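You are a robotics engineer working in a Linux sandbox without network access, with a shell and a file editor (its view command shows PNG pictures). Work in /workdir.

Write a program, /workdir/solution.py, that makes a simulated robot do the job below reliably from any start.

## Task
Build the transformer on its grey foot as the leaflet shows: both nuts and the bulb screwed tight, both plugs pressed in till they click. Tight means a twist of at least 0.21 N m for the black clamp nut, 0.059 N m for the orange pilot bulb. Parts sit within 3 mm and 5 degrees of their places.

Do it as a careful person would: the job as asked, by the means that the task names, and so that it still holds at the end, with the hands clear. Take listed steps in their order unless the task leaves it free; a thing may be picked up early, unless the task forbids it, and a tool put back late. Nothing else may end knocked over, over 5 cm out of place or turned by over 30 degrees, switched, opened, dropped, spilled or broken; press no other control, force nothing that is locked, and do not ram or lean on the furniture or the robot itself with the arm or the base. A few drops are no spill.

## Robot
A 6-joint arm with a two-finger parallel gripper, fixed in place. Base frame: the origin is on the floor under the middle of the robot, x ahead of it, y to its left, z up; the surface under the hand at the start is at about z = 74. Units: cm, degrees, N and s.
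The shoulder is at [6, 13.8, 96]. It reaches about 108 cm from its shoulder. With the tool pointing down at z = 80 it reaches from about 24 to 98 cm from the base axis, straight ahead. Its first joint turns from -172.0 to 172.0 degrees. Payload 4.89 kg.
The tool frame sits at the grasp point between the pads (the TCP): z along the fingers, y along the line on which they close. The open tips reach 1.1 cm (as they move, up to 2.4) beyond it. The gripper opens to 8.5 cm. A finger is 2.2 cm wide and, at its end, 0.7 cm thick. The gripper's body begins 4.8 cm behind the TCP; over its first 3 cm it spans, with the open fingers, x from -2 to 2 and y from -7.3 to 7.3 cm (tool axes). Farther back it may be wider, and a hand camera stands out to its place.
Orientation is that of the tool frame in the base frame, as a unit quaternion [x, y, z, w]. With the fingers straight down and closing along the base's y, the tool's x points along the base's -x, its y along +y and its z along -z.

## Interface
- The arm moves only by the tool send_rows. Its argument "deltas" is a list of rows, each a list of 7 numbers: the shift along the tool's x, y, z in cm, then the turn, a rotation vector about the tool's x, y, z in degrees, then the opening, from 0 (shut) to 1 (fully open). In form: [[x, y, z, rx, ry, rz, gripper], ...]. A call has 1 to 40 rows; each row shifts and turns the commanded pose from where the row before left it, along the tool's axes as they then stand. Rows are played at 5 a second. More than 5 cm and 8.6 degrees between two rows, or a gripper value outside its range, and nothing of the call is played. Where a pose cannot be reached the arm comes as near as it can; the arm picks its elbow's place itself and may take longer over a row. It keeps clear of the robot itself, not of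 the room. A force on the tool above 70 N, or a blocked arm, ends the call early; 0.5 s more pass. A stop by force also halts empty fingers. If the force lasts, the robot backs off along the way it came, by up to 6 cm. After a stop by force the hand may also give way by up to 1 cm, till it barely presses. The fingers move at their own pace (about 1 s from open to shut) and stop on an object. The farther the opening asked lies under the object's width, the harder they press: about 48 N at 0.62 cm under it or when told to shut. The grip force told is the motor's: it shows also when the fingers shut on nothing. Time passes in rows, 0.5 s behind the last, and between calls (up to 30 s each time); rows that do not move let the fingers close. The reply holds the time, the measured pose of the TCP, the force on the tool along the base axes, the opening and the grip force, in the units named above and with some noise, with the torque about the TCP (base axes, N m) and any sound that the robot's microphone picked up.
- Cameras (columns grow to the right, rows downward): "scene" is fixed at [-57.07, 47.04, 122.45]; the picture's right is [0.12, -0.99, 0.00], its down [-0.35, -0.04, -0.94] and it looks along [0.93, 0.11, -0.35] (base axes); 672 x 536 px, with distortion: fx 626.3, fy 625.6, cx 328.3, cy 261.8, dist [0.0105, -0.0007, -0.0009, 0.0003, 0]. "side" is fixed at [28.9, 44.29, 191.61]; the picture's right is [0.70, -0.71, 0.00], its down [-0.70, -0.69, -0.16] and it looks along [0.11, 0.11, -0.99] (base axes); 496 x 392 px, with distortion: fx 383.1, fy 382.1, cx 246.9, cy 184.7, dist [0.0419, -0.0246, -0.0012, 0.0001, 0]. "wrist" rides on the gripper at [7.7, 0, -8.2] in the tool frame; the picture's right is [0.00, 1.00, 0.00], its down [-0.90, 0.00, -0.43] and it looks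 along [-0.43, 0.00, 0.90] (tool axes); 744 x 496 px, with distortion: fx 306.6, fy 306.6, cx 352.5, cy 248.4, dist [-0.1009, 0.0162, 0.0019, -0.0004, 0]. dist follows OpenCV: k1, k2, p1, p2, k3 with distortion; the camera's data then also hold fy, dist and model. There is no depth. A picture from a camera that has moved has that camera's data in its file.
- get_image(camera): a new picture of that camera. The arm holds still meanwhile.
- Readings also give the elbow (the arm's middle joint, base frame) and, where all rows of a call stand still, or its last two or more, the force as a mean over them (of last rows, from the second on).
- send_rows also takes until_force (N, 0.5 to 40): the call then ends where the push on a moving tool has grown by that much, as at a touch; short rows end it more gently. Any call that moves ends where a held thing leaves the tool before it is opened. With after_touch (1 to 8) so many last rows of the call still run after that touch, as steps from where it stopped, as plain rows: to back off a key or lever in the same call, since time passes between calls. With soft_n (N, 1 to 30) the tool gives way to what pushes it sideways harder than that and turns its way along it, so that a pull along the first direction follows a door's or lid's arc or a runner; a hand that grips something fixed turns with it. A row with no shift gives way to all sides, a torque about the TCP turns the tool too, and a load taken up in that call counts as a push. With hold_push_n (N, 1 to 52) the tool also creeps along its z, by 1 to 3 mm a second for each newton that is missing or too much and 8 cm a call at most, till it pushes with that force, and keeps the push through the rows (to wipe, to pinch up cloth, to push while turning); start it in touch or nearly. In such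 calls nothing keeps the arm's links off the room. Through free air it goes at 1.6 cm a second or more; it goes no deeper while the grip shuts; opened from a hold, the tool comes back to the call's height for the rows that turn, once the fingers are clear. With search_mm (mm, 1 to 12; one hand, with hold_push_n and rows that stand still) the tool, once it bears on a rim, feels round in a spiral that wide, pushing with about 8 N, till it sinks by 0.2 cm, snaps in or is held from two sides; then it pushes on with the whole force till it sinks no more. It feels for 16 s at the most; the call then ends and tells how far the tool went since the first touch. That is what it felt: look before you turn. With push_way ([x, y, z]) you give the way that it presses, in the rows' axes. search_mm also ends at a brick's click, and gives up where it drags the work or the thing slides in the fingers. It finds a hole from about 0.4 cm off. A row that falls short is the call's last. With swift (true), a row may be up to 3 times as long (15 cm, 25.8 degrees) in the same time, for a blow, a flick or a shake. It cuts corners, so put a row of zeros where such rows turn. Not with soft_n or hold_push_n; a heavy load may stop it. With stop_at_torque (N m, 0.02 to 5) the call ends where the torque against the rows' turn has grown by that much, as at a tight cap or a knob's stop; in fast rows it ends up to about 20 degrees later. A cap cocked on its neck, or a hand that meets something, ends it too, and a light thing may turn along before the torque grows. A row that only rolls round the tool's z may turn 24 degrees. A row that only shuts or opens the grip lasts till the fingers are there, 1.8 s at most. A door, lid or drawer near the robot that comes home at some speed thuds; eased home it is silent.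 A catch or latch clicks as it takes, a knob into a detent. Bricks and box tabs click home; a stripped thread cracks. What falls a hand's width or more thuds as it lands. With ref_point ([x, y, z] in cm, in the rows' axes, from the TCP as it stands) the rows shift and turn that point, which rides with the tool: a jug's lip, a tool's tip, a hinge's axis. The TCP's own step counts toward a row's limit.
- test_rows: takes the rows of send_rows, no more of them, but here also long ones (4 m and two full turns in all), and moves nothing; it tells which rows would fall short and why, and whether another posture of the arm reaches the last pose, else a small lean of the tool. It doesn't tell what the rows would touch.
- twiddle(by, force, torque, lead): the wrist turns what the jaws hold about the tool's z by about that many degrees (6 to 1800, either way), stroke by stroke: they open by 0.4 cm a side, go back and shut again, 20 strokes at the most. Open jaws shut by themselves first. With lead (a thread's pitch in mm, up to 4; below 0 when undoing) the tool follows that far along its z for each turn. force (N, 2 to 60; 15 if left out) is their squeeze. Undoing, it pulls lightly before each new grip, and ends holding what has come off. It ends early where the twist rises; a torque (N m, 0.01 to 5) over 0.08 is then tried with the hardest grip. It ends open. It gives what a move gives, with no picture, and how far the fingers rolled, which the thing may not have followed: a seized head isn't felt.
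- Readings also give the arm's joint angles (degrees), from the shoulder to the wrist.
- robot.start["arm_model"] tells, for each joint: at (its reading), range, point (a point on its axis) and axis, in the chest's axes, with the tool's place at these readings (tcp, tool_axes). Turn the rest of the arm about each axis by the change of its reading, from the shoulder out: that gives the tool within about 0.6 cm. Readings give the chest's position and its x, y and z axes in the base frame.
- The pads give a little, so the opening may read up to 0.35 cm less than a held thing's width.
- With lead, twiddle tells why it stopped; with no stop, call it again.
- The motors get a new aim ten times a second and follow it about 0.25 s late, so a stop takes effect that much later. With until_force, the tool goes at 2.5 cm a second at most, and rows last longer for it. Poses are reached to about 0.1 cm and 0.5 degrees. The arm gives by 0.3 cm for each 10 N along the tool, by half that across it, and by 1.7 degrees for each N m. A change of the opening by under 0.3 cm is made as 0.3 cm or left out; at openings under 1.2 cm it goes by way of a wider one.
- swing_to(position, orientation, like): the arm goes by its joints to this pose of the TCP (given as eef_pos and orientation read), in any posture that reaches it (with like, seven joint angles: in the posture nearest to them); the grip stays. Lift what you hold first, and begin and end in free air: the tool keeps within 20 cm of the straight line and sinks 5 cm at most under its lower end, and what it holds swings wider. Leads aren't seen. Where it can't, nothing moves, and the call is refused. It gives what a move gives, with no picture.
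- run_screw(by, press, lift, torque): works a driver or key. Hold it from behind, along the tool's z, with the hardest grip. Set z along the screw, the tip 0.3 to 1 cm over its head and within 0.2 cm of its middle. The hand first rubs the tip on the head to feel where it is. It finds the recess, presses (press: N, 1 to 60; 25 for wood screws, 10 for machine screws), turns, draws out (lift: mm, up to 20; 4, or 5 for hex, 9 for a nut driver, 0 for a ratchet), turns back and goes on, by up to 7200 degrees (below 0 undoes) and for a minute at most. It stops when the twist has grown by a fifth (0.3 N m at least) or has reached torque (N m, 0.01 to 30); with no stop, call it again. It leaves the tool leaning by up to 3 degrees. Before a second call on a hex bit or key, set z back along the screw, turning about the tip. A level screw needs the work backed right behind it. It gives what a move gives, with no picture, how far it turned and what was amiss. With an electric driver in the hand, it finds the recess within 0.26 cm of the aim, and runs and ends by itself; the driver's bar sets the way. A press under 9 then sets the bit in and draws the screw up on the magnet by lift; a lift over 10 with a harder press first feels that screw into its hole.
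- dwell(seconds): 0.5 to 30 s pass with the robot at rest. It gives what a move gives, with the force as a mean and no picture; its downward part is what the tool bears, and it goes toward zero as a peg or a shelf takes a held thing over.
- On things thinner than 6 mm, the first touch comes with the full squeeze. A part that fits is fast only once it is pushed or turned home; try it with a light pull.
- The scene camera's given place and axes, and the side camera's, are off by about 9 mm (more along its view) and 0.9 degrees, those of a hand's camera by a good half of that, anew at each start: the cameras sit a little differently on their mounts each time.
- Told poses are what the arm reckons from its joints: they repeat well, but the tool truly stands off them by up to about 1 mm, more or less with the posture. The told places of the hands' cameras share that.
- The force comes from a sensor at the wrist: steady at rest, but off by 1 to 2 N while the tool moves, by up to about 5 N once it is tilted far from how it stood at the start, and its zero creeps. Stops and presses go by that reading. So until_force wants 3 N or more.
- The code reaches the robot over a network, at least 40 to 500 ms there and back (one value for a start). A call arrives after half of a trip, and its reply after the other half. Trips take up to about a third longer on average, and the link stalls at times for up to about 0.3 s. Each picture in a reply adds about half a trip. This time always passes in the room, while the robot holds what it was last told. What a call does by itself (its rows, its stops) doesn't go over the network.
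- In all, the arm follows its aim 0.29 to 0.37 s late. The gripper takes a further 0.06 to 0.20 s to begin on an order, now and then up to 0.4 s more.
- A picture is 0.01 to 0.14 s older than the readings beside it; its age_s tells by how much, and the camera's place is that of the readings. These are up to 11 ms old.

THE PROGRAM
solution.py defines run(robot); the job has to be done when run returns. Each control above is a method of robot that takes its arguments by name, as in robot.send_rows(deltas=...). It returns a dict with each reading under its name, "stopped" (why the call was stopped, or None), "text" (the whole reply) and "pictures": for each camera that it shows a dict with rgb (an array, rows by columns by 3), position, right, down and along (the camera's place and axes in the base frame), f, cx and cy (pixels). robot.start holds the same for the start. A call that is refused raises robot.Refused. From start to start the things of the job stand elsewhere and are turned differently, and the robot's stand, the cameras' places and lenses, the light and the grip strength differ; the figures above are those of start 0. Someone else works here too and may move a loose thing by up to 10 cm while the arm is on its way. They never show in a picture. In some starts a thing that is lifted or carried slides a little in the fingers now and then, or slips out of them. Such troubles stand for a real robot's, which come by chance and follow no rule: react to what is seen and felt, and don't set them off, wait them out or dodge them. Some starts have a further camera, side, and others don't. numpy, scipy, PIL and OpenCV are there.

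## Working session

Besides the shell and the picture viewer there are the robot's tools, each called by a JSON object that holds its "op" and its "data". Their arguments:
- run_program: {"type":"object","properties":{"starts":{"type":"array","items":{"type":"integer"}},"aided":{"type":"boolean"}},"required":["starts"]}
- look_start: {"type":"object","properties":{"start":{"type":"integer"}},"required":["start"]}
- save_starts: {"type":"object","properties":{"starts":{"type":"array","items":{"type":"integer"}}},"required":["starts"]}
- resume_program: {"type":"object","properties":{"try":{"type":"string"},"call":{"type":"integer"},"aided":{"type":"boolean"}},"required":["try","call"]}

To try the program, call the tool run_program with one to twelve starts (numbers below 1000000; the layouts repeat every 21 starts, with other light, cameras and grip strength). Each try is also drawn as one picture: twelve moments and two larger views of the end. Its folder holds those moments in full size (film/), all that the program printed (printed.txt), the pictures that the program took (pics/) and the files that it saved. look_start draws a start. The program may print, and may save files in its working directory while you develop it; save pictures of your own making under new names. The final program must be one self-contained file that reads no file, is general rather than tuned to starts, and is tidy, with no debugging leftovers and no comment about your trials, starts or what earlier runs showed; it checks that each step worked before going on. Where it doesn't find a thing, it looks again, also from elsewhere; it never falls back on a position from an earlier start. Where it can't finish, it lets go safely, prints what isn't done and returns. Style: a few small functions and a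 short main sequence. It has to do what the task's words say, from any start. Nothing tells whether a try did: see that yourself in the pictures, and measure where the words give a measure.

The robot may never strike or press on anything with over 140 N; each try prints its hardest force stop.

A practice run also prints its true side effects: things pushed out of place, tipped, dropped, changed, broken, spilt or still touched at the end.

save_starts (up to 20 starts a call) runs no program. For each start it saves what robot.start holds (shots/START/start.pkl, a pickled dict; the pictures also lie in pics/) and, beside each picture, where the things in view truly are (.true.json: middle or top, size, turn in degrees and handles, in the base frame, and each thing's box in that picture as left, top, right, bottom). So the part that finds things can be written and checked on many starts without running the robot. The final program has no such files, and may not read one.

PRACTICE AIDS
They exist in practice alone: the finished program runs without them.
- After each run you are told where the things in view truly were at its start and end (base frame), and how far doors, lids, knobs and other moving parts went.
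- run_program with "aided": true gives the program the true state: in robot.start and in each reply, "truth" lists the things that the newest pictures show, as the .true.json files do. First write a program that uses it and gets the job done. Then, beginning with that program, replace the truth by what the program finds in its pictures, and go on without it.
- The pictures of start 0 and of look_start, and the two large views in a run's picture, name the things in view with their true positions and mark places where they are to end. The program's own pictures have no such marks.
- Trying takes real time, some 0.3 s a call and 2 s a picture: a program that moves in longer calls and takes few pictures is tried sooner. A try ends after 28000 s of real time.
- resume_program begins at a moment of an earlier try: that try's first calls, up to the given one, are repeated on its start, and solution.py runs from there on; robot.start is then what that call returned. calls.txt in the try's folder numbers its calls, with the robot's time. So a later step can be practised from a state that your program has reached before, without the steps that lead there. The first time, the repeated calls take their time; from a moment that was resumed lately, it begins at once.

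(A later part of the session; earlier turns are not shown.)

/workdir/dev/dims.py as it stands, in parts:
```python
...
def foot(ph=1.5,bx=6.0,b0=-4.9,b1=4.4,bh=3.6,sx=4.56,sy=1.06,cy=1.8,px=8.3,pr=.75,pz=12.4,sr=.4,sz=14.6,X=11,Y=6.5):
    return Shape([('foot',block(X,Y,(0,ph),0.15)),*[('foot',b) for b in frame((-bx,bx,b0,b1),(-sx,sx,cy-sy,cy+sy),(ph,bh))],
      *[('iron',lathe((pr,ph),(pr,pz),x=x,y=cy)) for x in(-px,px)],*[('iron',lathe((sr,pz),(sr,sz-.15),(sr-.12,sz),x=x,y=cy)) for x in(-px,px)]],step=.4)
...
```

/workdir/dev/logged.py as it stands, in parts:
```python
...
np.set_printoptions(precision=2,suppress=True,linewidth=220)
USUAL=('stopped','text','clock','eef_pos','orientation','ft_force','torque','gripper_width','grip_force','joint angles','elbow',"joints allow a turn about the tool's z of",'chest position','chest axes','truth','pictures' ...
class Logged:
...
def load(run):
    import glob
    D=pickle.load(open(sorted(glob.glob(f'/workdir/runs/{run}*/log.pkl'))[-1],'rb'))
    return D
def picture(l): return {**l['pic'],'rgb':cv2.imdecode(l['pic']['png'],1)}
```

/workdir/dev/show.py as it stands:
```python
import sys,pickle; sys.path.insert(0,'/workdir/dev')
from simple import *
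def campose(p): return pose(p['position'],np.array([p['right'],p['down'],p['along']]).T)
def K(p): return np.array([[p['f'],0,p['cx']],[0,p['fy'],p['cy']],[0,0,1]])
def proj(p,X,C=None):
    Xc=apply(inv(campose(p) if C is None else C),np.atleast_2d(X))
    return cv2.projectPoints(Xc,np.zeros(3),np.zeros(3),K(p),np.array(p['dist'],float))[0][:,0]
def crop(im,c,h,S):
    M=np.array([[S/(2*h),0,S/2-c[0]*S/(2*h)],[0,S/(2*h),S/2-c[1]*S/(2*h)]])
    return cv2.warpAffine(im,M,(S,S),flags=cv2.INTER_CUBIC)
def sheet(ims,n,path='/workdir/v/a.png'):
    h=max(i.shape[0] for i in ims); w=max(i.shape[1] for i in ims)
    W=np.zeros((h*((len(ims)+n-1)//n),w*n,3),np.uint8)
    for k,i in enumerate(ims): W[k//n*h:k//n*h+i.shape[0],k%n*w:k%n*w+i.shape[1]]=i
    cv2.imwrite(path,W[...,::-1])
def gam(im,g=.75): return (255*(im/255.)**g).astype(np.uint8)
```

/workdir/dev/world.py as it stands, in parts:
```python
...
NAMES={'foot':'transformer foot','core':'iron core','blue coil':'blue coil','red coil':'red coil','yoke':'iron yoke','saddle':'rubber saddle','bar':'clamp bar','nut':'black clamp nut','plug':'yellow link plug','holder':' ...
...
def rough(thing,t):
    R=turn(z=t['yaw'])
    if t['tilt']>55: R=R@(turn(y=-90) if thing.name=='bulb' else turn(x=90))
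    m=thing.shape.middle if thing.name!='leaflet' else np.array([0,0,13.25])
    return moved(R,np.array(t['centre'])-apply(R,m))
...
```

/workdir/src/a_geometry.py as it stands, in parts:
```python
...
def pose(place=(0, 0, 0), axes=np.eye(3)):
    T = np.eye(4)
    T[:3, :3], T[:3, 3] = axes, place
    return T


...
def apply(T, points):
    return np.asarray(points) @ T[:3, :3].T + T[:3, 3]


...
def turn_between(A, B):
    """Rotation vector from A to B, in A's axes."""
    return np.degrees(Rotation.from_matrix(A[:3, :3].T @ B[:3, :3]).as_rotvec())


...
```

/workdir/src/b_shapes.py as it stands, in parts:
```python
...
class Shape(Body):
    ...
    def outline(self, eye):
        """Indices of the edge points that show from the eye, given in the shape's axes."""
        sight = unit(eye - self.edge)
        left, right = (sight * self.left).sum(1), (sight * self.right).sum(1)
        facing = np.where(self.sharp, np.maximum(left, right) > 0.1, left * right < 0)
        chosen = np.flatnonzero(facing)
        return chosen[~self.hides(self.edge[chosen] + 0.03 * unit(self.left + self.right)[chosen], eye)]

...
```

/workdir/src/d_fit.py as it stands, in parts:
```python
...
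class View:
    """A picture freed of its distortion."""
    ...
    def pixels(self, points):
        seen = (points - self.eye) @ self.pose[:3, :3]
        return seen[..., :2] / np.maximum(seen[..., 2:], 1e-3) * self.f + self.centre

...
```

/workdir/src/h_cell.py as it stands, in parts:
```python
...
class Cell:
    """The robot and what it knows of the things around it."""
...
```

View /workdir/v/a.png

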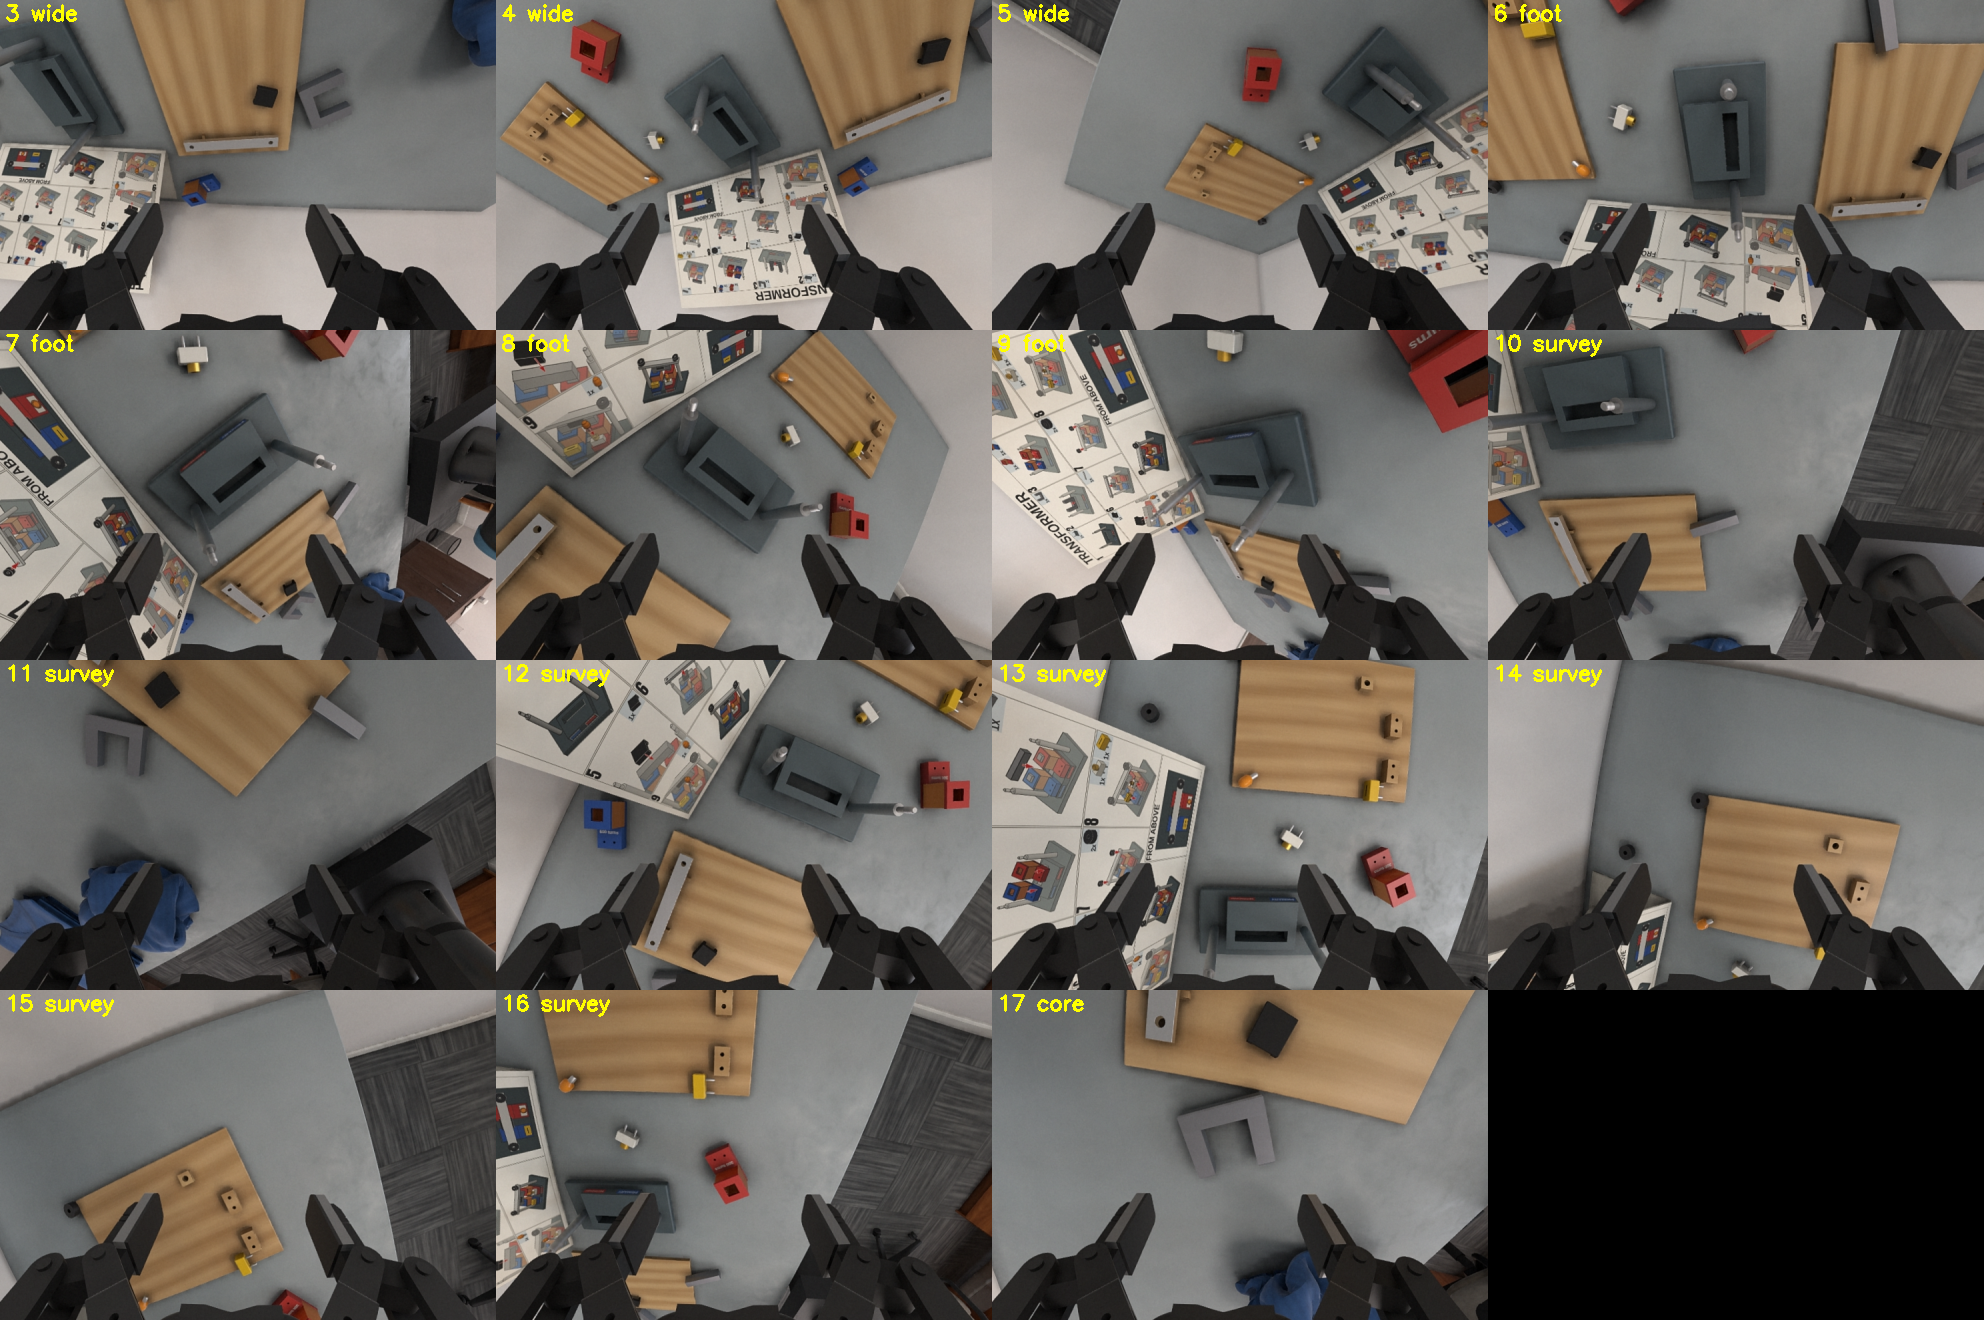

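{"op": "run_program", "data": {"starts": [2,3,4,5,9,11,12,13,16,18,19,20], "aided": true}}

```text
start 2: the program ran to its end; ended at 25 s after 14 calls; force stops 0; side effects: none; picture: runs/008_start2/film.png
truly, at the start (base frame, cm): transformer foot middle [73.4, 28.5, 81.3], turned -32.0 degrees; iron core middle [46.7, 33.3, 78.8], turned 41.0 degrees; blue coil middle [51.3, 16.9, 76.6], turned 155.0 degrees; red coil middle [86.3, -14.3, 77.3], turned -161.0 degrees; iron yoke middle [63.2, 41.5, 75.0], turned -158.0 degrees; rubber saddle middle [28.4, 55.2, 74.7], turned -26.0 degrees; clamp bar middle [53.1, 55.5, 76.2], turned -44.0 degrees; black clamp nut middle [63.8, 15.5, 74.8], turned -157.0 degrees; black clamp nut middle [109.2, 25.4, 74.8], turned -169.0 degrees; yellow link plug middle [64.2, 0.7, 74.9], turned -108.0 degrees; white bulb holder middle [82.8, 2.2, 75.1], turned 66.0 degrees; orange pilot bulb middle [87.2, -4.6, 75.8], turned 36.0 degrees; left transformer parts board middle [44.7, 46.9, 74.8], turned -44.0 degrees
truly, at the end (base frame, cm): transformer foot middle [73.4, 28.5, 81.3], turned -32.0 degrees; iron core middle [46.7, 33.3, 78.8], turned 41.0 degrees; blue coil middle [51.3, 16.9, 76.6], turned 155.0 degrees; red coil middle [86.3, -14.3, 77.3], turned -161.0 degrees; iron yoke middle [63.2, 41.5, 75.0], turned -158.0 degrees; rubber saddle middle [28.4, 55.2, 74.7], turned -26.0 degrees; clamp bar middle [53.1, 55.5, 76.2], turned -44.0 degrees; black clamp nut middle [63.8, 15.5, 74.8], turned -157.0 degrees; black clamp nut middle [109.2, 25.4, 74.8], turned -169.0 degrees; yellow link plug middle [64.2, 0.7, 74.9], turned -108.0 degrees; white bulb holder middle [82.8, 2.2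, 75.1], turned 66.0 degrees; orange pilot bulb middle [87.2, -4.6, 75.8], turned 36.0 degrees; transformer leaflet middle [89.1, 42.5, 87.3], turned -45.0 degrees; left transformer parts board middle [44.7, 46.9, 74.8], turned -44.0 degrees
Traceback (most recent call last):

start 3: the program ran to its end; ended at 130 s after 78 calls; force stops 0; side effects: none; picture: runs/008_start3/film.png
truly, at the start (base frame, cm): transformer foot middle [37.0, 57.7, 81.3], turned 111.0 degrees; iron core middle [10.2, 42.6, 78.8], turned -21.0 degrees; blue coil middle [8.5, 83.0, 76.6], turned -48.0 degrees; red coil middle [57.5, 55.4, 77.5], turned -117.0 degrees; iron yoke middle [16.0, 66.5, 75.9], turned -78.0 degrees; rubber saddle middle [18.9, 58.4, 75.2], turned -69.0 degrees; clamp bar middle [3.1, 68.9, 76.2], turned 18.0 degrees; black clamp nut middle [65.0, 64.7, 75.7], turned 102.0 degrees; black clamp nut middle [83.0, 49.7, 75.7], turned -10.0 degrees; yellow link plug middle [60.5, 39.4, 75.0], turned 8.0 degrees; white bulb holder middle [74.8, 77.0, 74.9], turned 126.0 degrees; orange pilot bulb middle [76.3, 51.1, 75.8], turned -75.0 degrees; left transformer parts board middle [6.9, 57.5, 74.8], turned 18.0 degrees
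truly, at the end (base frame, cm): transformer foot middle [37.0, 57.7, 81.3], turned 111.0 degrees; iron core middle [10.2, 42.6, 78.8], turned -21.0 degrees; blue coil middle [8.5, 83.0, 76.6], turned -48.0 degrees; red coil middle [57.5, 55.4, 77.5], turned -117.0 degrees; iron yoke middle [16.0, 66.5, 75.9], turned -78.0 degrees; rubber saddle middle [18.9, 58.4, 75.2], turned -69.0 degrees; clamp bar middle [3.1, 68.9, 76.2], turned 18.0 degrees; black clamp nut middle [65.0, 64.7, 75.7], turned 102.0 degrees; black clamp nut middle [83.0, 49.7, 75.7], turned -10.0 degrees; yellow link plug middle [60.5, 39.4, 75.0], turned 8.0 degrees; white bulb holder middle [74.8, 77.0, 74.9], turned 126.0 degrees; orange pilot bulb middle [76.3, 51.1, 75.8], turned -75.0 degrees; right transformer parts board middle [69.5, 57.9, 75.2], turned 9.0 degrees

start 4: the program ran to its end; ended at 22 s after 14 calls; force stops 0; side effects: none; picture: runs/008_start4/film.png
truly, at the start (base frame, cm): transformer foot middle [48.0, 57.8, 81.3], turned 0.0 degrees; iron core middle [15.4, 44.5, 78.8], turned 119.0 degrees; blue coil middle [27.5, 57.8, 77.1], turned -165.0 degrees; red coil middle [84.9, 66.9, 77.5], turned -153.0 degrees; iron yoke middle [3.7, 51.8, 75.9], turned 158.0 degrees; rubber saddle middle [34.4, 40.7, 74.7], turned -115.0 degrees; clamp bar middle [10.5, 70.5, 76.2], turned 9.0 degrees; black clamp nut middle [49.7, 44.7, 74.8], turned 156.0 degrees; black clamp nut middle [64.4, 61.6, 74.8], turned 54.0 degrees; yellow link plug middle [65.5, 52.8, 74.9], turned 95.0 degrees; white bulb holder middle [94.5, 56.0, 75.8], turned 158.0 degrees; orange pilot bulb middle [70.6, 54.4, 75.8], turned 72.0 degrees
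truly, at the end (base frame, cm): transformer foot middle [48.0, 57.8, 81.3], turned 0.0 degrees; iron core middle [15.4, 44.5, 78.8], turned 119.0 degrees; blue coil middle [27.5, 57.8, 77.1], turned -165.0 degrees; red coil middle [84.9, 66.9, 77.5], turned -153.0 degrees; iron yoke middle [3.7, 51.8, 75.9], turned 158.0 degrees; rubber saddle middle [34.4, 40.7, 74.7], turned -115.0 degrees; clamp bar middle [10.5, 70.5, 76.2], turned 9.0 degrees; black clamp nut middle [49.7, 44.7, 74.8], turned 156.0 degrees; black clamp nut middle [64.4, 61.6, 74.8], turned 54.0 degrees; yellow link plug middle [65.5, 52.8, 74.9], turned 95.0 degrees; white bulb holder middle [94.5, 56.0, 75.8], turned 158.0 degrees; orange pilot bulb middle [70.6, 54.4, 75.8], turned 72.0 degrees; transformer leaflet middle [48.0, 83.1, 87.3], turned 0.0 degrees; left transformer parts board middle [12.3, 58.6, 74.8], turned 9.0 degrees
Traceback (most recent call last):

start 5: the program ran to its end; ended at 125 s after 76 calls; force stops 0; side effects: none; picture: runs/008_start5/film.png
truly, at the start (base frame, cm): transformer foot middle [71.9, 18.0, 81.3], turned 74.0 degrees; iron core middle [64.8, 36.9, 78.8], turned -31.0 degrees; blue coil middle [48.6, 25.9, 76.6], turned -166.0 degrees; red coil middle [91.0, -13.8, 76.6], turned 171.0 degrees; iron yoke middle [47.4, 56.9, 75.5], turned -123.0 degrees; rubber saddle middle [59.3, 63.2, 75.2], turned 152.0 degrees; clamp bar middle [78.2, 49.8, 76.2], turned -87.0 degrees; black clamp nut middle [76.8, -34.2, 74.8], turned -87.0 degrees; black clamp nut middle [77.6, -9.9, 75.7], turned 58.0 degrees; yellow link plug middle [55.8, 19.0, 74.9], turned 59.0 degrees; white bulb holder middle [54.4, 11.3, 74.9],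 turned -27.0 degrees; orange pilot bulb middle [66.3, -34.7, 74.9], turned 66.0 degrees; right transformer parts board middle [66.6, -19.6, 75.2], turned -82.0 degrees
truly, at the end (base frame, cm): transformer foot middle [71.9, 18.0, 81.3], turned 74.0 degrees; iron core middle [64.8, 36.9, 78.8], turned -31.0 degrees; blue coil middle [48.6, 25.9, 76.6], turned -166.0 degrees; red coil middle [91.0, -13.8, 76.6], turned 171.0 degrees; iron yoke middle [47.4, 56.9, 75.5], turned -123.0 degrees; rubber saddle middle [59.3, 63.2, 75.2], turned 152.0 degrees; clamp bar middle [78.2, 49.8, 76.2], turned -87.0 degrees; black clamp nut middle [76.8, -34.2, 74.8], turned -87.0 degrees; black clamp nut middle [77.6, -9.9, 75.7], turned 58.0 degrees; yellow link plug middle [55.8, 19.0, 74.9], turned 59.0 degrees; white bulb holder middle [54.4, 11.3, 74.9], turned -27.0 degrees; orange pilot bulb middle [66.3, -34.7, 74.9], turned 66.0 degrees; right transformer parts board middle [66.6, -19.6, 75.2], turned -82.0 degrees
! TROUBLE -42 -15 no place to look from

start 9: the program ran to its end; ended at 157 s after 78 calls; force stops 0; side effects: none; picture: runs/008_start9/film.png
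truly, at the start (base frame, cm): transformer foot middle [63.3, -7.0, 81.3], turned -69.0 degrees; iron core middle [42.1, 10.2, 77.9], turned 35.0 degrees; blue coil middle [90.5, 28.7, 76.6], turned 87.0 degrees; red coil middle [84.8, -38.3, 76.6], turned 54.0 degrees; iron yoke middle [52.4, 25.8, 75.9], turned -91.0 degrees; rubber saddle middle [64.7, 38.2, 75.2], turned -31.0 degrees; clamp bar middle [74.9, 22.3, 76.2], turned -102.0 degrees; black clamp nut middle [76.7, -42.3, 75.7], turned -50.0 degrees; black clamp nut middle [58.0, -51.0, 75.1], turned -130.0 degrees; yellow link plug middle [66.5, -26.7, 75.8], turned 179.0 degrees; white bulb holder middle [72.1, -52.8, 74.9], turned -148.0 degrees; orange pilot bulb middle [62.2, -58.7, 74.9], turned -174.0 degrees; right transformer parts board middle [60.6, -36.8, 75.2], turned -82.0 degrees
truly, at the end (base frame, cm): transformer foot middle [63.3, -7.0, 81.3], turned -69.0 degrees; iron core middle [42.1, 10.2, 77.9], turned 35.0 degrees; blue coil middle [90.5, 28.7, 76.6], turned 87.0 degrees; red coil middle [84.8, -38.3, 76.6], turned 54.0 degrees; iron yoke middle [52.4, 25.8, 75.9], turned -91.0 degrees; rubber saddle middle [64.7, 38.2, 75.2], turned -31.0 degrees; clamp bar middle [74.9, 22.3, 76.2], turned -102.0 degrees; black clamp nut middle [76.7, -42.3, 75.7], turned -50.0 degrees; black clamp nut middle [58.0, -51.0, 75.1], turned -130.0 degrees; yellow link plug middle [66.5, -26.7, 75.8], turned 179.0 degrees; white bulb holder middle [72.1, -52.8, 74.9], turned -148.0 degrees; orange pilot bulb middle [62.2, -58.7, 74.9], turned -174.0 degrees; right transformer parts board middle [60.6, -36.8, 75.2], turned -82.0 degrees

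start 11: the program ran to its end; ended at 116 s after 76 calls; force stops 0; side effects: none; picture: runs/008_start11/film.png
truly, at the start (base frame, cm): transformer foot middle [35.8, 57.5, 81.3], turned -68.0 degrees; iron core middle [6.9, 45.2, 78.8], turned -3.0 degrees; blue coil middle [-9.8, 39.3, 77.1], turned 38.0 degrees; red coil middle [63.5, 63.8, 77.5], turned 116.0 degrees; iron yoke middle [26.4, 37.1, 75.0], turned 158.0 degrees; rubber saddle middle [16.2, 54.1, 75.2], turned 37.0 degrees; clamp bar middle [2.7, 69.6, 76.2], turned -1.0 degrees; black clamp nut middle [81.7, 48.3, 75.7], turned -16.0 degrees; black clamp nut middle [73.5, 60.7, 75.7], turned -151.0 degrees; yellow link plug middle [78.1, 46.5, 75.8], turned 21.0 degrees; white bulb holder middle [69.9, 50.9, 75.8], turned -151.0 degrees; orange pilot bulb middle [74.2, 78.2, 74.9], turned 77.0 degrees; left transformer parts board middle [2.5, 57.6, 74.8], turned -1.0 degrees
truly, at the end (base frame, cm): transformer foot middle [35.8, 57.5, 81.3], turned -68.0 degrees; iron core middle [6.9, 45.2, 78.8], turned -3.0 degrees; blue coil middle [-9.8, 39.3, 77.1], turned 38.0 degrees; red coil middle [63.5, 63.8, 77.5], turned 116.0 degrees; iron yoke middle [26.4, 37.1, 75.0], turned 158.0 degrees; rubber saddle middle [16.2, 54.1, 75.2], turned 37.0 degrees; clamp bar middle [2.7, 69.6, 76.2], turned -1.0 degrees; black clamp nut middle [81.7, 48.3, 75.7], turned -16.0 degrees; black clamp nut middle [73.5, 60.7, 75.7], turned -151.0 degrees; yellow link plug middle [78.1, 46.5, 75.8], turned 21.0 degrees; white bulb holder middle [69.9, 50.9, 75.8], turned -151.0 degrees; orange pilot bulb middle [91.0, 76.7, 74.9], turned -103.0 degrees; right transformer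 parts board middle [68.6, 58.3, 75.2], turned 12.0 degrees
! TROUBLE -45 -45 no place to look from

start 12: the program ran to its end; ended at 25 s after 14 calls; force stops 0; side effects: none; picture: runs/008_start12/film.png
truly, at the start (base frame, cm): transformer foot middle [48.2, 58.0, 81.3], turned -3.0 degrees; iron core middle [18.0, 43.7, 78.8], turned -26.0 degrees; blue coil middle [42.2, 35.6, 76.6], turned -49.0 degrees; red coil middle [67.4, 65.2, 77.5], turned 8.0 degrees; iron yoke middle [15.3, 86.1, 75.0], turned 42.0 degrees; rubber saddle middle [2.7, 56.8, 75.6], turned -127.0 degrees; clamp bar middle [8.8, 69.7, 76.2], turned 15.0 degrees; black clamp nut middle [57.6, 35.0, 74.8], turned 115.0 degrees; black clamp nut middle [89.8, 45.8, 75.7], turned -20.0 degrees; yellow link plug middle [73.9, 40.0, 75.8], turned -5.0 degrees; white bulb holder middle [72.0, 64.8, 75.8], turned 17.0 degrees; orange pilot bulb middle [68.0, 48.3, 74.9], turned -110.0 degrees
truly, at the end (base frame, cm): transformer foot middle [48.2, 58.0, 81.3], turned -3.0 degrees; iron core middle [18.0, 43.7, 78.8], turned -26.0 degrees; blue coil middle [42.2, 35.6, 76.6], turned -49.0 degrees; red coil middle [67.4, 65.2, 77.5], turned 8.0 degrees; iron yoke middle [15.3, 86.1, 75.0], turned 42.0 degrees; rubber saddle middle [2.7, 56.8, 75.6], turned -127.0 degrees; clamp bar middle [8.8, 69.7, 76.2], turned 15.0 degrees; black clamp nut middle [57.6, 35.0, 74.8], turned 115.0 degrees; black clamp nut middle [89.8, 45.8, 75.7], turned -20.0 degrees; yellow link plug middle [73.9, 40.0, 75.8], turned -5.0 degrees; white bulb holder middle [72.0, 64.8, 75.8], turned 17.0 degrees; orange pilot bulb middle [68.0, 48.3, 74.9], turned -110.0 degrees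; transformer leaflet middle [49.6, 83.3, 87.3], turned 0.0 degrees; left transformer parts board middle [12.0, 58.2, 74.8], turned 15.0 degrees
Traceback (most recent call last):

start 13: the program ran to its end; ended at 117 s after 76 calls; force stops 0; side effects: none; picture: runs/008_start13/film.png
truly, at the start (base frame, cm): transformer foot middle [59.6, 45.5, 81.3], turned -126.0 degrees; iron core middle [50.6, 84.9, 77.9], turned 94.0 degrees; blue coil middle [19.2, 64.5, 77.5], turned -89.0 degrees; red coil middle [54.6, 23.1, 76.6], turned -21.0 degrees; iron yoke middle [35.5, 45.3, 75.0], turned -141.0 degrees; rubber saddle middle [21.0, 51.4, 75.2], turned -174.0 degrees; clamp bar middle [42.2, 72.4, 76.2], turned -45.0 degrees; black clamp nut middle [74.7, 34.5, 75.7], turned -106.0 degrees; black clamp nut middle [75.0, 41.8, 74.8], turned -40.0 degrees; yellow link plug middle [85.9, 8.7, 75.8], turned -28.0 degrees; white bulb holder middle [85.0, 31.3, 75.8], turned 136.0 degrees; orange pilot bulb middle [92.0, 23.7, 75.8], turned -111.0 degrees; left transformer parts board middle [33.7, 63.9, 74.8], turned -45.0 degrees; transformer leaflet middle [73.3, 65.6, 87.3], turned -45.0 degrees
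truly, at the end (base frame, cm): transformer foot middle [59.6, 45.5, 81.3], turned -126.0 degrees; iron core middle [50.6, 84.9, 77.9], turned 94.0 degrees; blue coil middle [19.2, 64.5, 77.5], turned -89.0 degrees; red coil middle [54.6, 23.1, 76.6], turned -21.0 degrees; iron yoke middle [35.5, 45.3, 75.0], turned -141.0 degrees; rubber saddle middle [21.0, 51.4, 75.2], turned -174.0 degrees; clamp bar middle [42.2, 72.4, 76.2], turned -45.0 degrees; black clamp nut middle [74.7, 34.5, 75.7], turned -106.0 degrees; black clamp nut middle [75.0, 41.8, 74.8], turned -40.0 degrees; yellow link plug middle [85.9, 8.7, 75.8], turned -28.0 degrees; white bulb holder middle [85.0, 31.3, 75.8], turned 136.0 degrees; orange pilot bulb middle [92.0, 23.7, 75.8], turned -111.0 degrees; right transformer parts board middle [82.8, 23.0, 75.2], turned -26.0 degrees
! TROUBLE 42 -15 no place to look from

start 16: the program ran to its end; ended at 119 s after 76 calls; force stops 0; side effects: none; picture: runs/008_start16/film.png
truly, at the start (base frame, cm): transformer foot middle [41.8, 58.9, 81.3], turned -14.0 degrees; iron core middle [-1.1, 57.1, 78.8], turned 130.0 degrees; blue coil middle [18.0, 32.9, 76.6], turned 76.0 degrees; red coil middle [96.3, 49.6, 76.6], turned 70.0 degrees; iron yoke middle [34.4, 37.7, 75.0], turned 70.0 degrees; rubber saddle middle [24.9, 63.7, 74.7], turned -130.0 degrees; clamp bar middle [8.2, 70.6, 76.2], turned 7.0 degrees; black clamp nut middle [63.1, 62.2, 75.0], turned 47.0 degrees; black clamp nut middle [85.8, 67.3, 75.7], turned -174.0 degrees; yellow link plug middle [66.6, 53.3, 75.8], turned 23.0 degrees; white bulb holder middle [62.2, 57.4, 75.4], turned -178.0 degrees; orange pilot bulb middle [59.2, 53.6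, 74.9], turned 118.0 degrees
truly, at the end (base frame, cm): transformer foot middle [41.8, 58.9, 81.3], turned -14.0 degrees; iron core middle [-1.1, 57.1, 78.8], turned 130.0 degrees; blue coil middle [18.0, 32.9, 76.6], turned 76.0 degrees; red coil middle [96.3, 49.6, 76.6], turned 70.0 degrees; iron yoke middle [34.4, 37.7, 75.0], turned 70.0 degrees; rubber saddle middle [24.9, 63.7, 74.7], turned -130.0 degrees; clamp bar middle [8.2, 70.6, 76.2], turned 7.0 degrees; black clamp nut middle [63.1, 62.2, 75.0], turned 47.0 degrees; black clamp nut middle [85.8, 67.3, 75.7], turned -174.0 degrees; yellow link plug middle [66.6, 53.3, 75.8], turned 23.0 degrees; white bulb holder middle [62.2, 57.4, 75.4], turned -178.0 degrees; orange pilot bulb middle [59.2, 53.6, 74.9], turned 118.0 degrees; right transformer parts board middle [76.0, 53.4, 75.2], turned -5.0 degrees
! TROUBLE 42 -15 no place to look from

start 18: the program ran to its end; ended at 128 s after 78 calls; force stops 0; side effects: none; picture: runs/008_start18/film.png
truly, at the start (base frame, cm): transformer foot middle [70.4, 11.0, 81.3], turned -176.0 degrees; iron core middle [56.6, 33.6, 78.8], turned -51.0 degrees; blue coil middle [96.3, 40.0, 76.6], turned 52.0 degrees; red coil middle [48.9, -40.8, 77.2], turned -79.0 degrees; iron yoke middle [57.0, 44.9, 75.9], turned -144.0 degrees; rubber saddle middle [41.7, 13.1, 74.7], turned -168.0 degrees; clamp bar middle [73.2, 47.5, 76.2], turned -59.0 degrees; black clamp nut middle [73.8, -39.1, 75.7], turned 157.0 degrees; black clamp nut middle [68.1, -7.1, 74.8], turned -12.0 degrees; yellow link plug middle [77.8, -44.8, 74.9], turned 161.0 degrees; white bulb holder middle [75.5, -13.8, 74.9], turned 104.0 degrees; orange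 pilot bulb middle [60.6, -28.6, 75.8], turned -86.0 degrees; left transformer parts board middle [62.9, 41.3, 74.8], turned -59.0 degrees; transformer leaflet middle [93.1, 7.0, 87.3], turned -90.0 degrees
truly, at the end (base frame, cm): transformer foot middle [70.4, 11.0, 81.3], turned -176.0 degrees; iron core middle [56.6, 33.6, 78.8], turned -51.0 degrees; blue coil middle [96.3, 40.0, 76.6], turned 52.0 degrees; red coil middle [48.9, -40.8, 77.2], turned -79.0 degrees; iron yoke middle [57.0, 44.9, 75.9], turned -144.0 degrees; rubber saddle middle [41.7, 13.1, 74.7], turned -168.0 degrees; clamp bar middle [73.2, 47.5, 76.2], turned -59.0 degrees; black clamp nut middle [73.8, -39.1, 75.7], turned 157.0 degrees; black clamp nut middle [68.1, -7.1, 74.8], turned -12.0 degrees; yellow link plug middle [77.8, -44.8, 74.9], turned 161.0 degrees; white bulb holder middle [75.5, -13.8, 74.9], turned 104.0 degrees; orange pilot bulb middle [60.6, -28.6, 75.8], turned -86.0 degrees; right transformer parts board middle [66.6, -28.8, 75.2], turned -88.0 degrees

start 19: the program ran to its end; ended at 23 s after 14 calls; force stops 0; side effects: none; picture: runs/008_start19/film.png
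truly, at the start (base frame, cm): transformer foot middle [52.9, -50.1, 81.3], turned -135.0 degrees; iron core middle [59.7, -29.3, 78.8], turned -57.0 degrees; blue coil middle [44.2, -40.9, 76.6], turned 120.0 degrees; red coil middle [19.3, -39.1, 76.6], turned -119.0 degrees; iron yoke middle [47.5, -20.8, 75.0], turned 62.0 degrees; rubber saddle middle [80.8, -17.5, 75.6], turned -13.0 degrees; clamp bar middle [85.2, -26.1, 76.2], turned -110.0 degrees; black clamp nut middle [19.8, -89.8, 74.8], turned 20.0 degrees; black clamp nut middle [60.3, -58.3, 74.8], turned -131.0 degrees; yellow link plug middle [28.1, -90.3, 74.9], turned 14.0 degrees; white bulb holder middle [32.4, -45.2, 74.9], turned -70.0 degrees; orange pilot bulb middle [29.1, -61.7, 75.8], turned -70.0 degrees; right transformer parts board middle [30.1, -72.6, 75.2], turned -127.0 degrees
truly, at the end (base frame, cm): transformer foot middle [52.9, -50.1, 81.3], turned -135.0 degrees; iron core middle [59.7, -29.3, 78.8], turned -57.0 degrees; blue coil middle [44.2, -40.9, 76.6], turned 120.0 degrees; red coil middle [19.3, -39.1, 76.6], turned -119.0 degrees; iron yoke middle [47.5, -20.8, 75.0], turned 62.0 degrees; rubber saddle middle [80.8, -17.5, 75.6], turned -13.0 degrees; clamp bar middle [85.2, -26.1, 76.2], turned -110.0 degrees; black clamp nut middle [19.8, -89.8, 74.8], turned 20.0 degrees; black clamp nut middle [60.3, -58.3, 74.8], turned -131.0 degrees; yellow link plug middle [28.1, -90.3, 74.9], turned 14.0 degrees; white bulb holder middle [32.4, -45.2, 74.9], turned -70.0 degrees; orange pilot bulb middle [29.1, -61.7, 75.8], turned -70.0 degrees; transformer leaflet middle [70.8, -67.9, 87.3], turned -135.0 degrees; left transformer parts board middle [74.0, -21.9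, 74.8], turned -110.0 degrees
Traceback (most recent call last):

start 20: the program ran to its end; ended at 24 s after 14 calls; force stops 0; side effects: none; picture: runs/008_start20/film.png
truly, at the start (base frame, cm): transformer foot middle [58.7, -44.4, 81.3], turned -23.0 degrees; iron core middle [73.8, -38.0, 77.9], turned 127.0 degrees; blue coil middle [72.0, -17.6, 77.5], turned 36.0 degrees; red coil middle [30.8, -83.8, 77.5], turned -38.0 degrees; iron yoke middle [81.9, 0.6, 75.5], turned 21.0 degrees; rubber saddle middle [81.2, -14.9, 75.6], turned 152.0 degrees; clamp bar middle [86.4, -27.4, 76.2], turned -135.0 degrees; black clamp nut middle [41.7, -57.1, 75.0], turned 25.0 degrees; black clamp nut middle [19.4, -66.5, 75.7], turned 58.0 degrees; yellow link plug middle [33.9, -48.0, 74.9], turned -10.0 degrees; white bulb holder middle [34.6, -37.6, 74.9], turned -104.0 degrees; orange pilot bulb middle [21.6, -54.9, 74.9], turned 112.0 degrees; right transformer parts board middle [33.8, -68.5, 75.2], turned -134.0 degrees
truly, at the end (base frame, cm): transformer foot middle [58.7, -44.4, 81.3], turned -23.0 degrees; iron core middle [73.8, -38.0, 77.9], turned 127.0 degrees; blue coil middle [72.0, -17.6, 77.5], turned 36.0 degrees; red coil middle [30.8, -83.8, 77.5], turned -38.0 degrees; iron yoke middle [81.9, 0.6, 75.5], turned 21.0 degrees; rubber saddle middle [81.2, -14.9, 75.6], turned 152.0 degrees; clamp bar middle [86.4, -27.4, 76.2], turned -135.0 degrees; black clamp nut middle [41.7, -57.1, 75.0], turned 25.0 degrees; black clamp nut middle [19.4, -66.5, 75.7], turned 58.0 degrees; yellow link plug middle [33.9, -48.0, 74.9], turned -10.0 degrees; white bulb holder middle [34.6, -37.6, 74.9], turned -104.0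 degrees; orange pilot bulb middle [21.6, -54.9, 74.9], turned 112.0 degrees; left transformer parts board middle [77.9, -18.9, 74.8], turned -135.0 degrees; transformer leaflet middle [77.8, -60.9, 87.3], turned -135.0 degrees
Traceback (most recent call last):
```

```bash
cd /workdir; tail -4 runs/008_start2/log.txt | cut -c1-160; grep -h "^{" runs/008_start{2,4}/log.txt | cut -c1-260; export OMP_NUM_THREADS=1; python - <<'E'
import sys; sys.path.insert(0,'/workdir/dev')
from logged import *
D=load('008_start11')
last=None
for i,l in enumerate(D['log']):
    for t in l['truth'] or []:
        if 'bulb' in t['name'] and 'orange' in t['name'] and t['centre']!=last:
            last=t['centre']; print(i,l['tag'],l['r']['clock'],l['r']['eef_pos'],t['centre'],t['yaw'])
E
```

```text
  File "/workdir/src/a_geometry.py", line 51, in apply
    return np.asarray(points) @ T[:3, :3].T + T[:3, 3]
                                ~^^^^^^^^
TypeError: 'NoneType' object is not subscriptable
{'foot': True, 'core': True, 'blue coil': True, 'red coil': True, 'yoke': True, 'saddle': True, 'bar': True, 'nut': True, 'plug': True, 'holder': True, 'bulb': True, 'leaflet': False, 'board': False}
{'foot': True, 'core': True, 'blue coil': True, 'red coil': True, 'yoke': True, 'saddle': True, 'bar': True, 'nut': True, 'plug': True, 'holder': True, 'bulb': True, 'leaflet': False, 'board': False}
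0  0.0 [-5.33, 51.9, 108.54] [74.2, 78.2, 74.9] 77.0
3 wide 4.4 [-0.37, 51.56, 103.93] [74.9, 78.0, 74.9] 77.0
4 wide 6.8 [24.75, 48.57, 104.06] [75.2, 77.9, 74.9] 77.0
5 wide 9.3 [45.24, 34.14, 103.93] [75.6, 77.8, 74.9] 77.0
6 foot 12.0 [35.94, 54.98, 98.06] [76.0, 77.7, 74.9] 77.0
7 foot 15.0 [41.21, 62.34, 96.81] [76.4, 77.7, 74.9] 77.0
8 foot 18.8 [24.86, 55.27, 94.76] [77.4, 79.8, 74.9] -103.0
9 foot 22.6 [42.11, 45.05, 92.51] [78.0, 79.8, 74.9] -103.0
10 survey 25.1 [27.17, 38.58, 99.66] [78.3, 79.7, 74.9] -103.0
11 survey 28.5 [0.16, 68.69, 99.73] [78.8, 79.6, 74.9] -103.0
12 survey 31.1 [27.22, 67.04, 99.83] [79.1, 79.5, 74.9] -103.0
13 survey 33.8 [54.83, 64.28, 99.62] [79.5, 79.4, 74.9] -103.0
14 survey 36.2 [73.38, 64.62, 98.92] [79.9, 79.3, 74.9] -103.0
15 survey 39.1 [82.69, 33.83, 99.9] [80.3, 79.2, 74.9] -103.0
16 survey 41.6 [58.29, 39.79, 99.54] [80.6, 79.2, 74.9] -103.0
17 core 45.4 [7.05, 45.05, 92.25] [81.1, 79.0, 74.9] -103.0
18 core 48.3 [7.14, 49.95, 91.39] [81.6, 78.9, 74.9] -103.0
19 blue coil 50.6 [-9.75, 39.19, 90.07] [81.9, 78.9, 74.9] -103.0
20 blue coil 55.2 [-9.82, 39.33, 90.06] [82.5, 78.7, 74.9] -103.0
21 red coil 60.3 [63.41, 64.02, 90.07] [83.2, 78.6, 74.9] -103.0
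22 red coil 63.1 [59.01, 63.62, 89.64] [83.6, 78.5, 74.9] -103.0
23 yoke 66.4 [28.54, 41.0, 86.43] [84.1, 78.4, 74.9] -103.0
24 yoke 68.8 [27.68, 33.32, 86.57] [84.4, 78.3, 74.9] -103.0
25 saddle 71.3 [16.85, 54.85, 85.29] [84.8, 78.2, 74.9] -103.0
26 saddle 74.3 [17.89, 57.35, 84.7] [85.2, 78.1, 74.9] -103.0
27 bar 76.6 [1.22, 69.41, 93.2] [85.5, 78.0, 74.9] -103.0
28 bar 79.6 [9.95, 63.06, 90.19] [85.9, 77.9, 74.9] -103.0
29 nut 84.2 [70.79, 57.31, 83.8] [86.6, 77.8, 74.9] -103.0
30 nut 86.6 [72.52, 53.9, 82.29] [86.9, 77.7, 74.9] -103.0
31 nut 88.7 [80.07, 44.22, 84.06] [87.2, 77.6, 74.9] -103.0
32 nut 91.3 [78.28, 47.73, 84.56] [87.5, 77.6, 74.9] -103.0
33 plug 93.4 [77.56, 45.6, 85.87] [87.8, 77.5, 74.9] -103.0
34 plug 96.0 [76.63, 39.31, 82.91] [88.2, 77.4, 74.9] -103.0
35 holder 98.1 [69.4, 46.56, 84.86] [88.5, 77.3, 74.9] -103.0
36 holder 100.7 [66.85, 50.33, 85.33] [88.8, 77.2, 74.9] -103.0
37 bulb 103.8 [76.34, 73.64, 81.47] [89.3, 77.1, 74.9] -103.0
38 bulb 108.3 [77.49, 74.94, 82.86] [89.9, 77.0, 74.9] -103.0
39 stands 111.4 [71.42, 48.19, 87.22] [90.3, 76.9, 74.9] -103.0
40 stands 116.0 [70.62, 49.42, 87.04] [91.0, 76.8, 74.9] -103.0
```

```bash
cd /workdir
cat > dev/data.py <<'E'
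import sys; sys.path.insert(0,'/workdir/dev')
from logged import *
from h_cell import *
from world import NAMES,rough
from show import sheet,gam,crop
FULL=['007_start1','007_start17',*[f'008_start{s}' for s in(3,5,9,11,13,16,18)]]
PART=[f'008_start{s}' for s in(2,4,12,19,20)]
def load(run): return pickle.load(open(f'/workdir/runs/{run}/log.pkl','rb'))
def tp(r): return pose(r['eef_pos'],Rotation.from_quat(r['orientation']).as_matrix())
def view(l,fix=np.eye(4)): return View(picture(l),tp(l['r']),l['r']['gripper_width'],fix)
def views(D,tag,fix=np.eye(4)): return [view(l,fix) for l in D['log'] if l['tag']==tag and l['cam']=='wrist']
class Fake:
    start={'eef_pos':[50,0,100],'orientation':[0,1,0,0],'gripper_width':8.5}
def truth_of(D,cell):
    out={}; nuts=list(D['truth'].get('black clamp nut',[]))
    for th in [cell.foot,*cell.parts,cell.leaflet,*cell.boards]:
        name=NAMES.get(th.name) or ('left' if th is cell.boards[0] else 'right')+' transformer parts board'
        L=([nuts.pop()] if nuts else []) if th.name=='nut' else D['truth'].get(name,[])
        if L: out[th]=L[0]
    return out
def draw(items,v,size=400,h=None,g=.8,at=None):
    U=[v.pixels(apply(T,S.edge[S.outline(apply(inv(T),v.eye))])) for S,T in items]; u=U[0]
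    c=(u.min(0)+u.max(0))/2 if at is None else at; h=h or np.ptp(u,axis=0).max()*.65
    im=gam(crop(v.rgb,c,h,size),g)
    for u,col in zip(U,[(0,255,0),(255,0,255),(0,255,255),(255,255,0)]*5):
        for p in (u-c)*size/(2*h)+size/2:
            if np.abs(p).max()<3000: cv2.circle(im,(int(p[0]*8),int(p[1]*8)),5,col,-1,cv2.LINE_AA,3)
    return im
def label(im,t): cv2.putText(im,t,(4,16),0,.5,(255,255,0),1,cv2.LINE_AA); return im
def euler(T): return Rotation.from_matrix(T[:3,:3]).as_euler('ZYX',degrees=True)
E
cat > dev/calib.py <<'E'
from data import *
cell=Cell(Fake)
for run in FULL+PART:
    D=load(run); tr=truth_of(D,cell); T0=rough(cell.foot,tr[cell.foot]); V=views(D,'foot')
    t=time.time(); T,q,fix=fit(cell.foot.shape,T0,V,(2,2,.05,.1,.1,5),reaches=(10,7,5,3,2,1.5,1.5),slack=(.5,.5,.5,1,1,1))
    print(run,'q %.2f'%q,(T-T0)[:3,3],turn_between(T0,T),'fix',fix[:3,3],turn_between(np.eye(4),fix),'%.1fs'%(time.time()-t))
    for v in V:
        T1,q1,_=fit(cell.foot.shape,T,[v],(1,1,1,2,2,2),reaches=(2,1.5)); print('     ',(T1-T)[:3,3],turn_between(T,T1),'%.2f'%q1,end='')
    print()
E
export OMP_NUM_THREADS=1; cd dev; python calib.py
```

```text
007_start1 q 0.78 [-0.06  0.07  0.13] [0.06 0.   0.21] fix [-0.31  0.36 -0.5 ] [ 0.06 -0.11  0.16] 0.1s
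      [-0.04 -0.    0.06] [ 0.18 -0.06  0.01] 0.78      [ 0.04 -0.01  0.04] [-0.29  0.23 -0.06] 0.81      [-0.01 -0.03 -0.04] [0.13 0.01 0.04] 0.79      [ 0.08  0.12 -0.11] [-0.14 -0.18  0.22] 0.80
007_start17 q 0.84 [-0.13 -0.03  0.13] [ 0.05 -0.04  0.48] fix [ 0.14  0.05 -0.28] [ 0.01 -0.43 -0.34] 0.1s
      [-0.01  0.01  0.02] [ 0.08 -0.22 -0.02] 0.89      [ 0.04 -0.02  0.02] [-0.12 -0.04 -0.11] 0.77      [ 0.03  0.   -0.04] [-0.23  0.08  0.11] 0.85      [-0.09  0.06 -0.07] [ 0.2 -0.2 -0.2] 0.83
008_start3 q 0.81 [-0.05 -0.11  0.12] [-0.08 -0.01  0.31] fix [-0.38  0.24 -0.37] [-0.52 -0.03 -0.08] 0.1s
      [-0.   -0.02  0.06] [ 0.08  0.06 -0.03] 0.90      [ 0.   -0.01 -0.03] [-0.39 -0.13 -0.25] 0.75      [ 0.02  0.   -0.04] [-0.06  0.07 -0.04] 0.87      [ 0.01 -0.04  0.03] [ 0.08 -0.08  0.14] 0.69
008_start5 q 0.76 [-0.07  0.03  0.08] [ 0.02 -0.14 -0.73] fix [ 0.18  0.2  -0.46] [-0.31  0.24  0.49] 0.1s
      [ 0.02 -0.   -0.06] [ 0.01 -0.13  0.15] 0.76      [0.02 0.   0.03] [-0.39 -0.09 -0.14] 0.75      [-0.01  0.02  0.03] [ 0.12 -0.1   0.03] 0.79      [ 0.04 -0.01  0.  ] [-0.03 -0.06 -0.11] 0.80
008_start9 q 0.76 [-0.06  0.13  0.08] [ 0.03 -0.05  0.44] fix [-0.29  0.19  0.28] [0.09 0.17 0.56] 0.1s
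      [-0.02 -0.01  0.03] [-0.14 -0.1  -0.07] 0.75      [-0.01  0.03 -0.12] [-0.02  0.25 -0.08] 0.70      [0.01 0.02 0.03] [0.09 0.03 0.06] 0.88      [ 0.03 -0.09 -0.08] [-0.05  0.01 -0.06] 0.74
008_start11 q 0.82 [-0.01  0.02  0.18] [-0.    0.03  0.33] fix [-0.14  0.53 -0.58] [ 0.46 -0.33 -0.11] 0.1s
      [-0.   -0.02  0.07] [-0.12 -0.06  0.  ] 0.89      [-0.01 -0.03  0.01] [ 0.22 -0.02 -0.16] 0.85      [ 0.02 -0.   -0.05] [ 0.11 -0.08  0.02] 0.86      [-0.01  0.06 -0.05] [ 0.11  0.17 -0.07] 0.79
008_start13 q 0.87 [ 0.06 -0.07  0.08] [ 0.07  0.12 -0.17] fix [ 0.16  0.24 -1.44] [ 0.29  0.32 -0.39] 0.1s
      [ 0.   -0.02  0.03] [0.18 0.03 0.01] 0.88      [-0.01  0.01 -0.03] [ 0.03  0.02 -0.06] 0.83      [-0.01  0.01 -0.01] [-0.04  0.07  0.04] 0.91      [ 0.02  0.   -0.01] [-0.21  0.16  0.2 ] 0.85
008_start16 q 0.77 [-0.01  0.11  0.15] [ 0.08 -0.06 -0.36] fix [0.43 0.23 0.23] [-0.   -0.36 -0.52] 0.1s
      [-0.01 -0.02  0.04] [-0.26 -0.03 -0.06] 0.73      [-0.01  0.01 -0.05] [ 0.02  0.03 -0.05] 0.83      [-0.01  0.02  0.02] [ 0.33 -0.04  0.12] 0.85      [ 0.07 -0.01 -0.05] [-0.09  0.09 -0.21] 0.70
008_start18 q 0.70 [ 0.05 -0.09  0.12] [-0.07 -0.03 -0.37] fix [-0.57  0.26  1.12] [-0.6   0.48  0.02] 0.1s
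      [-0.04 -0.    0.07] [-0.22  0.39  0.07] 0.69      [ 0.04 -0.02  0.04] [ 0.02  0.37 -0.06] 0.85      [-0.08  0.05  0.1 ] [-0.33 -0.3   0.14] 0.75      [ 0.03  0.02 -0.01] [ 0.21 -0.01 -0.43] 0.70
008_start2 q 0.75 [-0.    0.1   0.08] [0.12 0.01 0.14] fix [-0.18 -0.08 -0.22] [ 0.33 -0.39 -0.39] 0.1s
      [0.   0.01 0.02] [ 0.12 -0.03 -0.  ] 0.69      [-0.03 -0.03 -0.01] [-0.21 -0.02  0.01] 0.77      [ 0.04  0.03 -0.02] [-0.07  0.04  0.2 ] 0.70      [ 0.01  0.01 -0.05] [ 0.18 -0.11  0.2 ] 0.83
008_start4 q 0.82 [-0.11 -0.09  0.09] [-0.05 -0.01 -0.04] fix [ 0.05  0.03 -1.51] [-0.28  0.07  0.64] 0.1s
      [-0.   -0.04  0.05] [-0.11 -0.05 -0.12] 0.74      [-0.01 -0.   -0.01] [-0.12 -0.02  0.03] 0.81      [0.   0.01 0.06] [ 0.2  -0.07  0.15] 0.86      [ 0.09  0.   -0.13] [-0.06 -0.23  0.02] 0.82
008_start12 q 0.79 [-0.    0.02  0.16] [ 0.05 -0.02 -0.08] fix [ 0.4  -0.07 -0.15] [-0.06 -0.03  0.08] 0.1s
      [-0.01  0.    0.06] [-0.08 -0.01 -0.08] 0.73      [ 0.01 -0.    0.02] [ 0.02 -0.01 -0.07] 0.78      [0.   0.   0.02] [ 0.26 -0.11  0.13] 0.86      [ 0.12  0.   -0.17] [ 0.03 -0.23 -0.01] 0.83
008_start19 q 0.77 [0.01 0.01 0.12] [ 0.03 -0.03 -0.13] fix [-0.29 -0.15  0.04] [-0.55  0.41  0.23] 0.1s
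      [0.   0.   0.01] [-0.05  0.07  0.1 ] 0.79      [-0.   -0.   -0.01] [ 0.03 -0.04 -0.04] 0.71      [0.01 0.01 0.05] [0.17 0.07 0.  ] 0.78      [-0.01 -0.03 -0.03] [-0.06 -0.03 -0.08] 0.79
008_start20 q 0.77 [ 0.05 -0.05  0.08] [-0.03 -0.06  0.11] fix [-0.03 -0.24 -0.46] [-0.5  -0.42 -0.33] 0.1s
      [-0.01  0.01  0.04] [ 0.06  0.06 -0.  ] 0.80      [-0.01 -0.    0.  ] [-0.22  0.1   0.03] 0.76      [0.   0.01 0.02] [ 0.06 -0.06  0.02] 0.74      [ 0.   -0.01 -0.01] [0.   0.02 0.01] 0.77
```

```bash
cd /workdir/dev; export OMP_NUM_THREADS=1; python - <<'E'
from data import *
cell=Cell(Fake); ims=[]
for run,ks in (('008_start13',(0,3)),('008_start4',(2,3))):
    D=load(run); tr=truth_of(D,cell); T0=rough(cell.foot,tr[cell.foot]); V=views(D,'foot')
    T,q,fix=fit(cell.foot.shape,T0,V,(2,2,.05,.1,.1,5),reaches=(10,7,5,3,2,1.5,1.5),slack=(.5,.5,.5,1,1,1))
    for k in ks: ims.append(draw([(cell.foot.shape,T)],V[k],950,g=.55)[130:-100])
sheet(ims,2)
E
```

```text
(no output)
```

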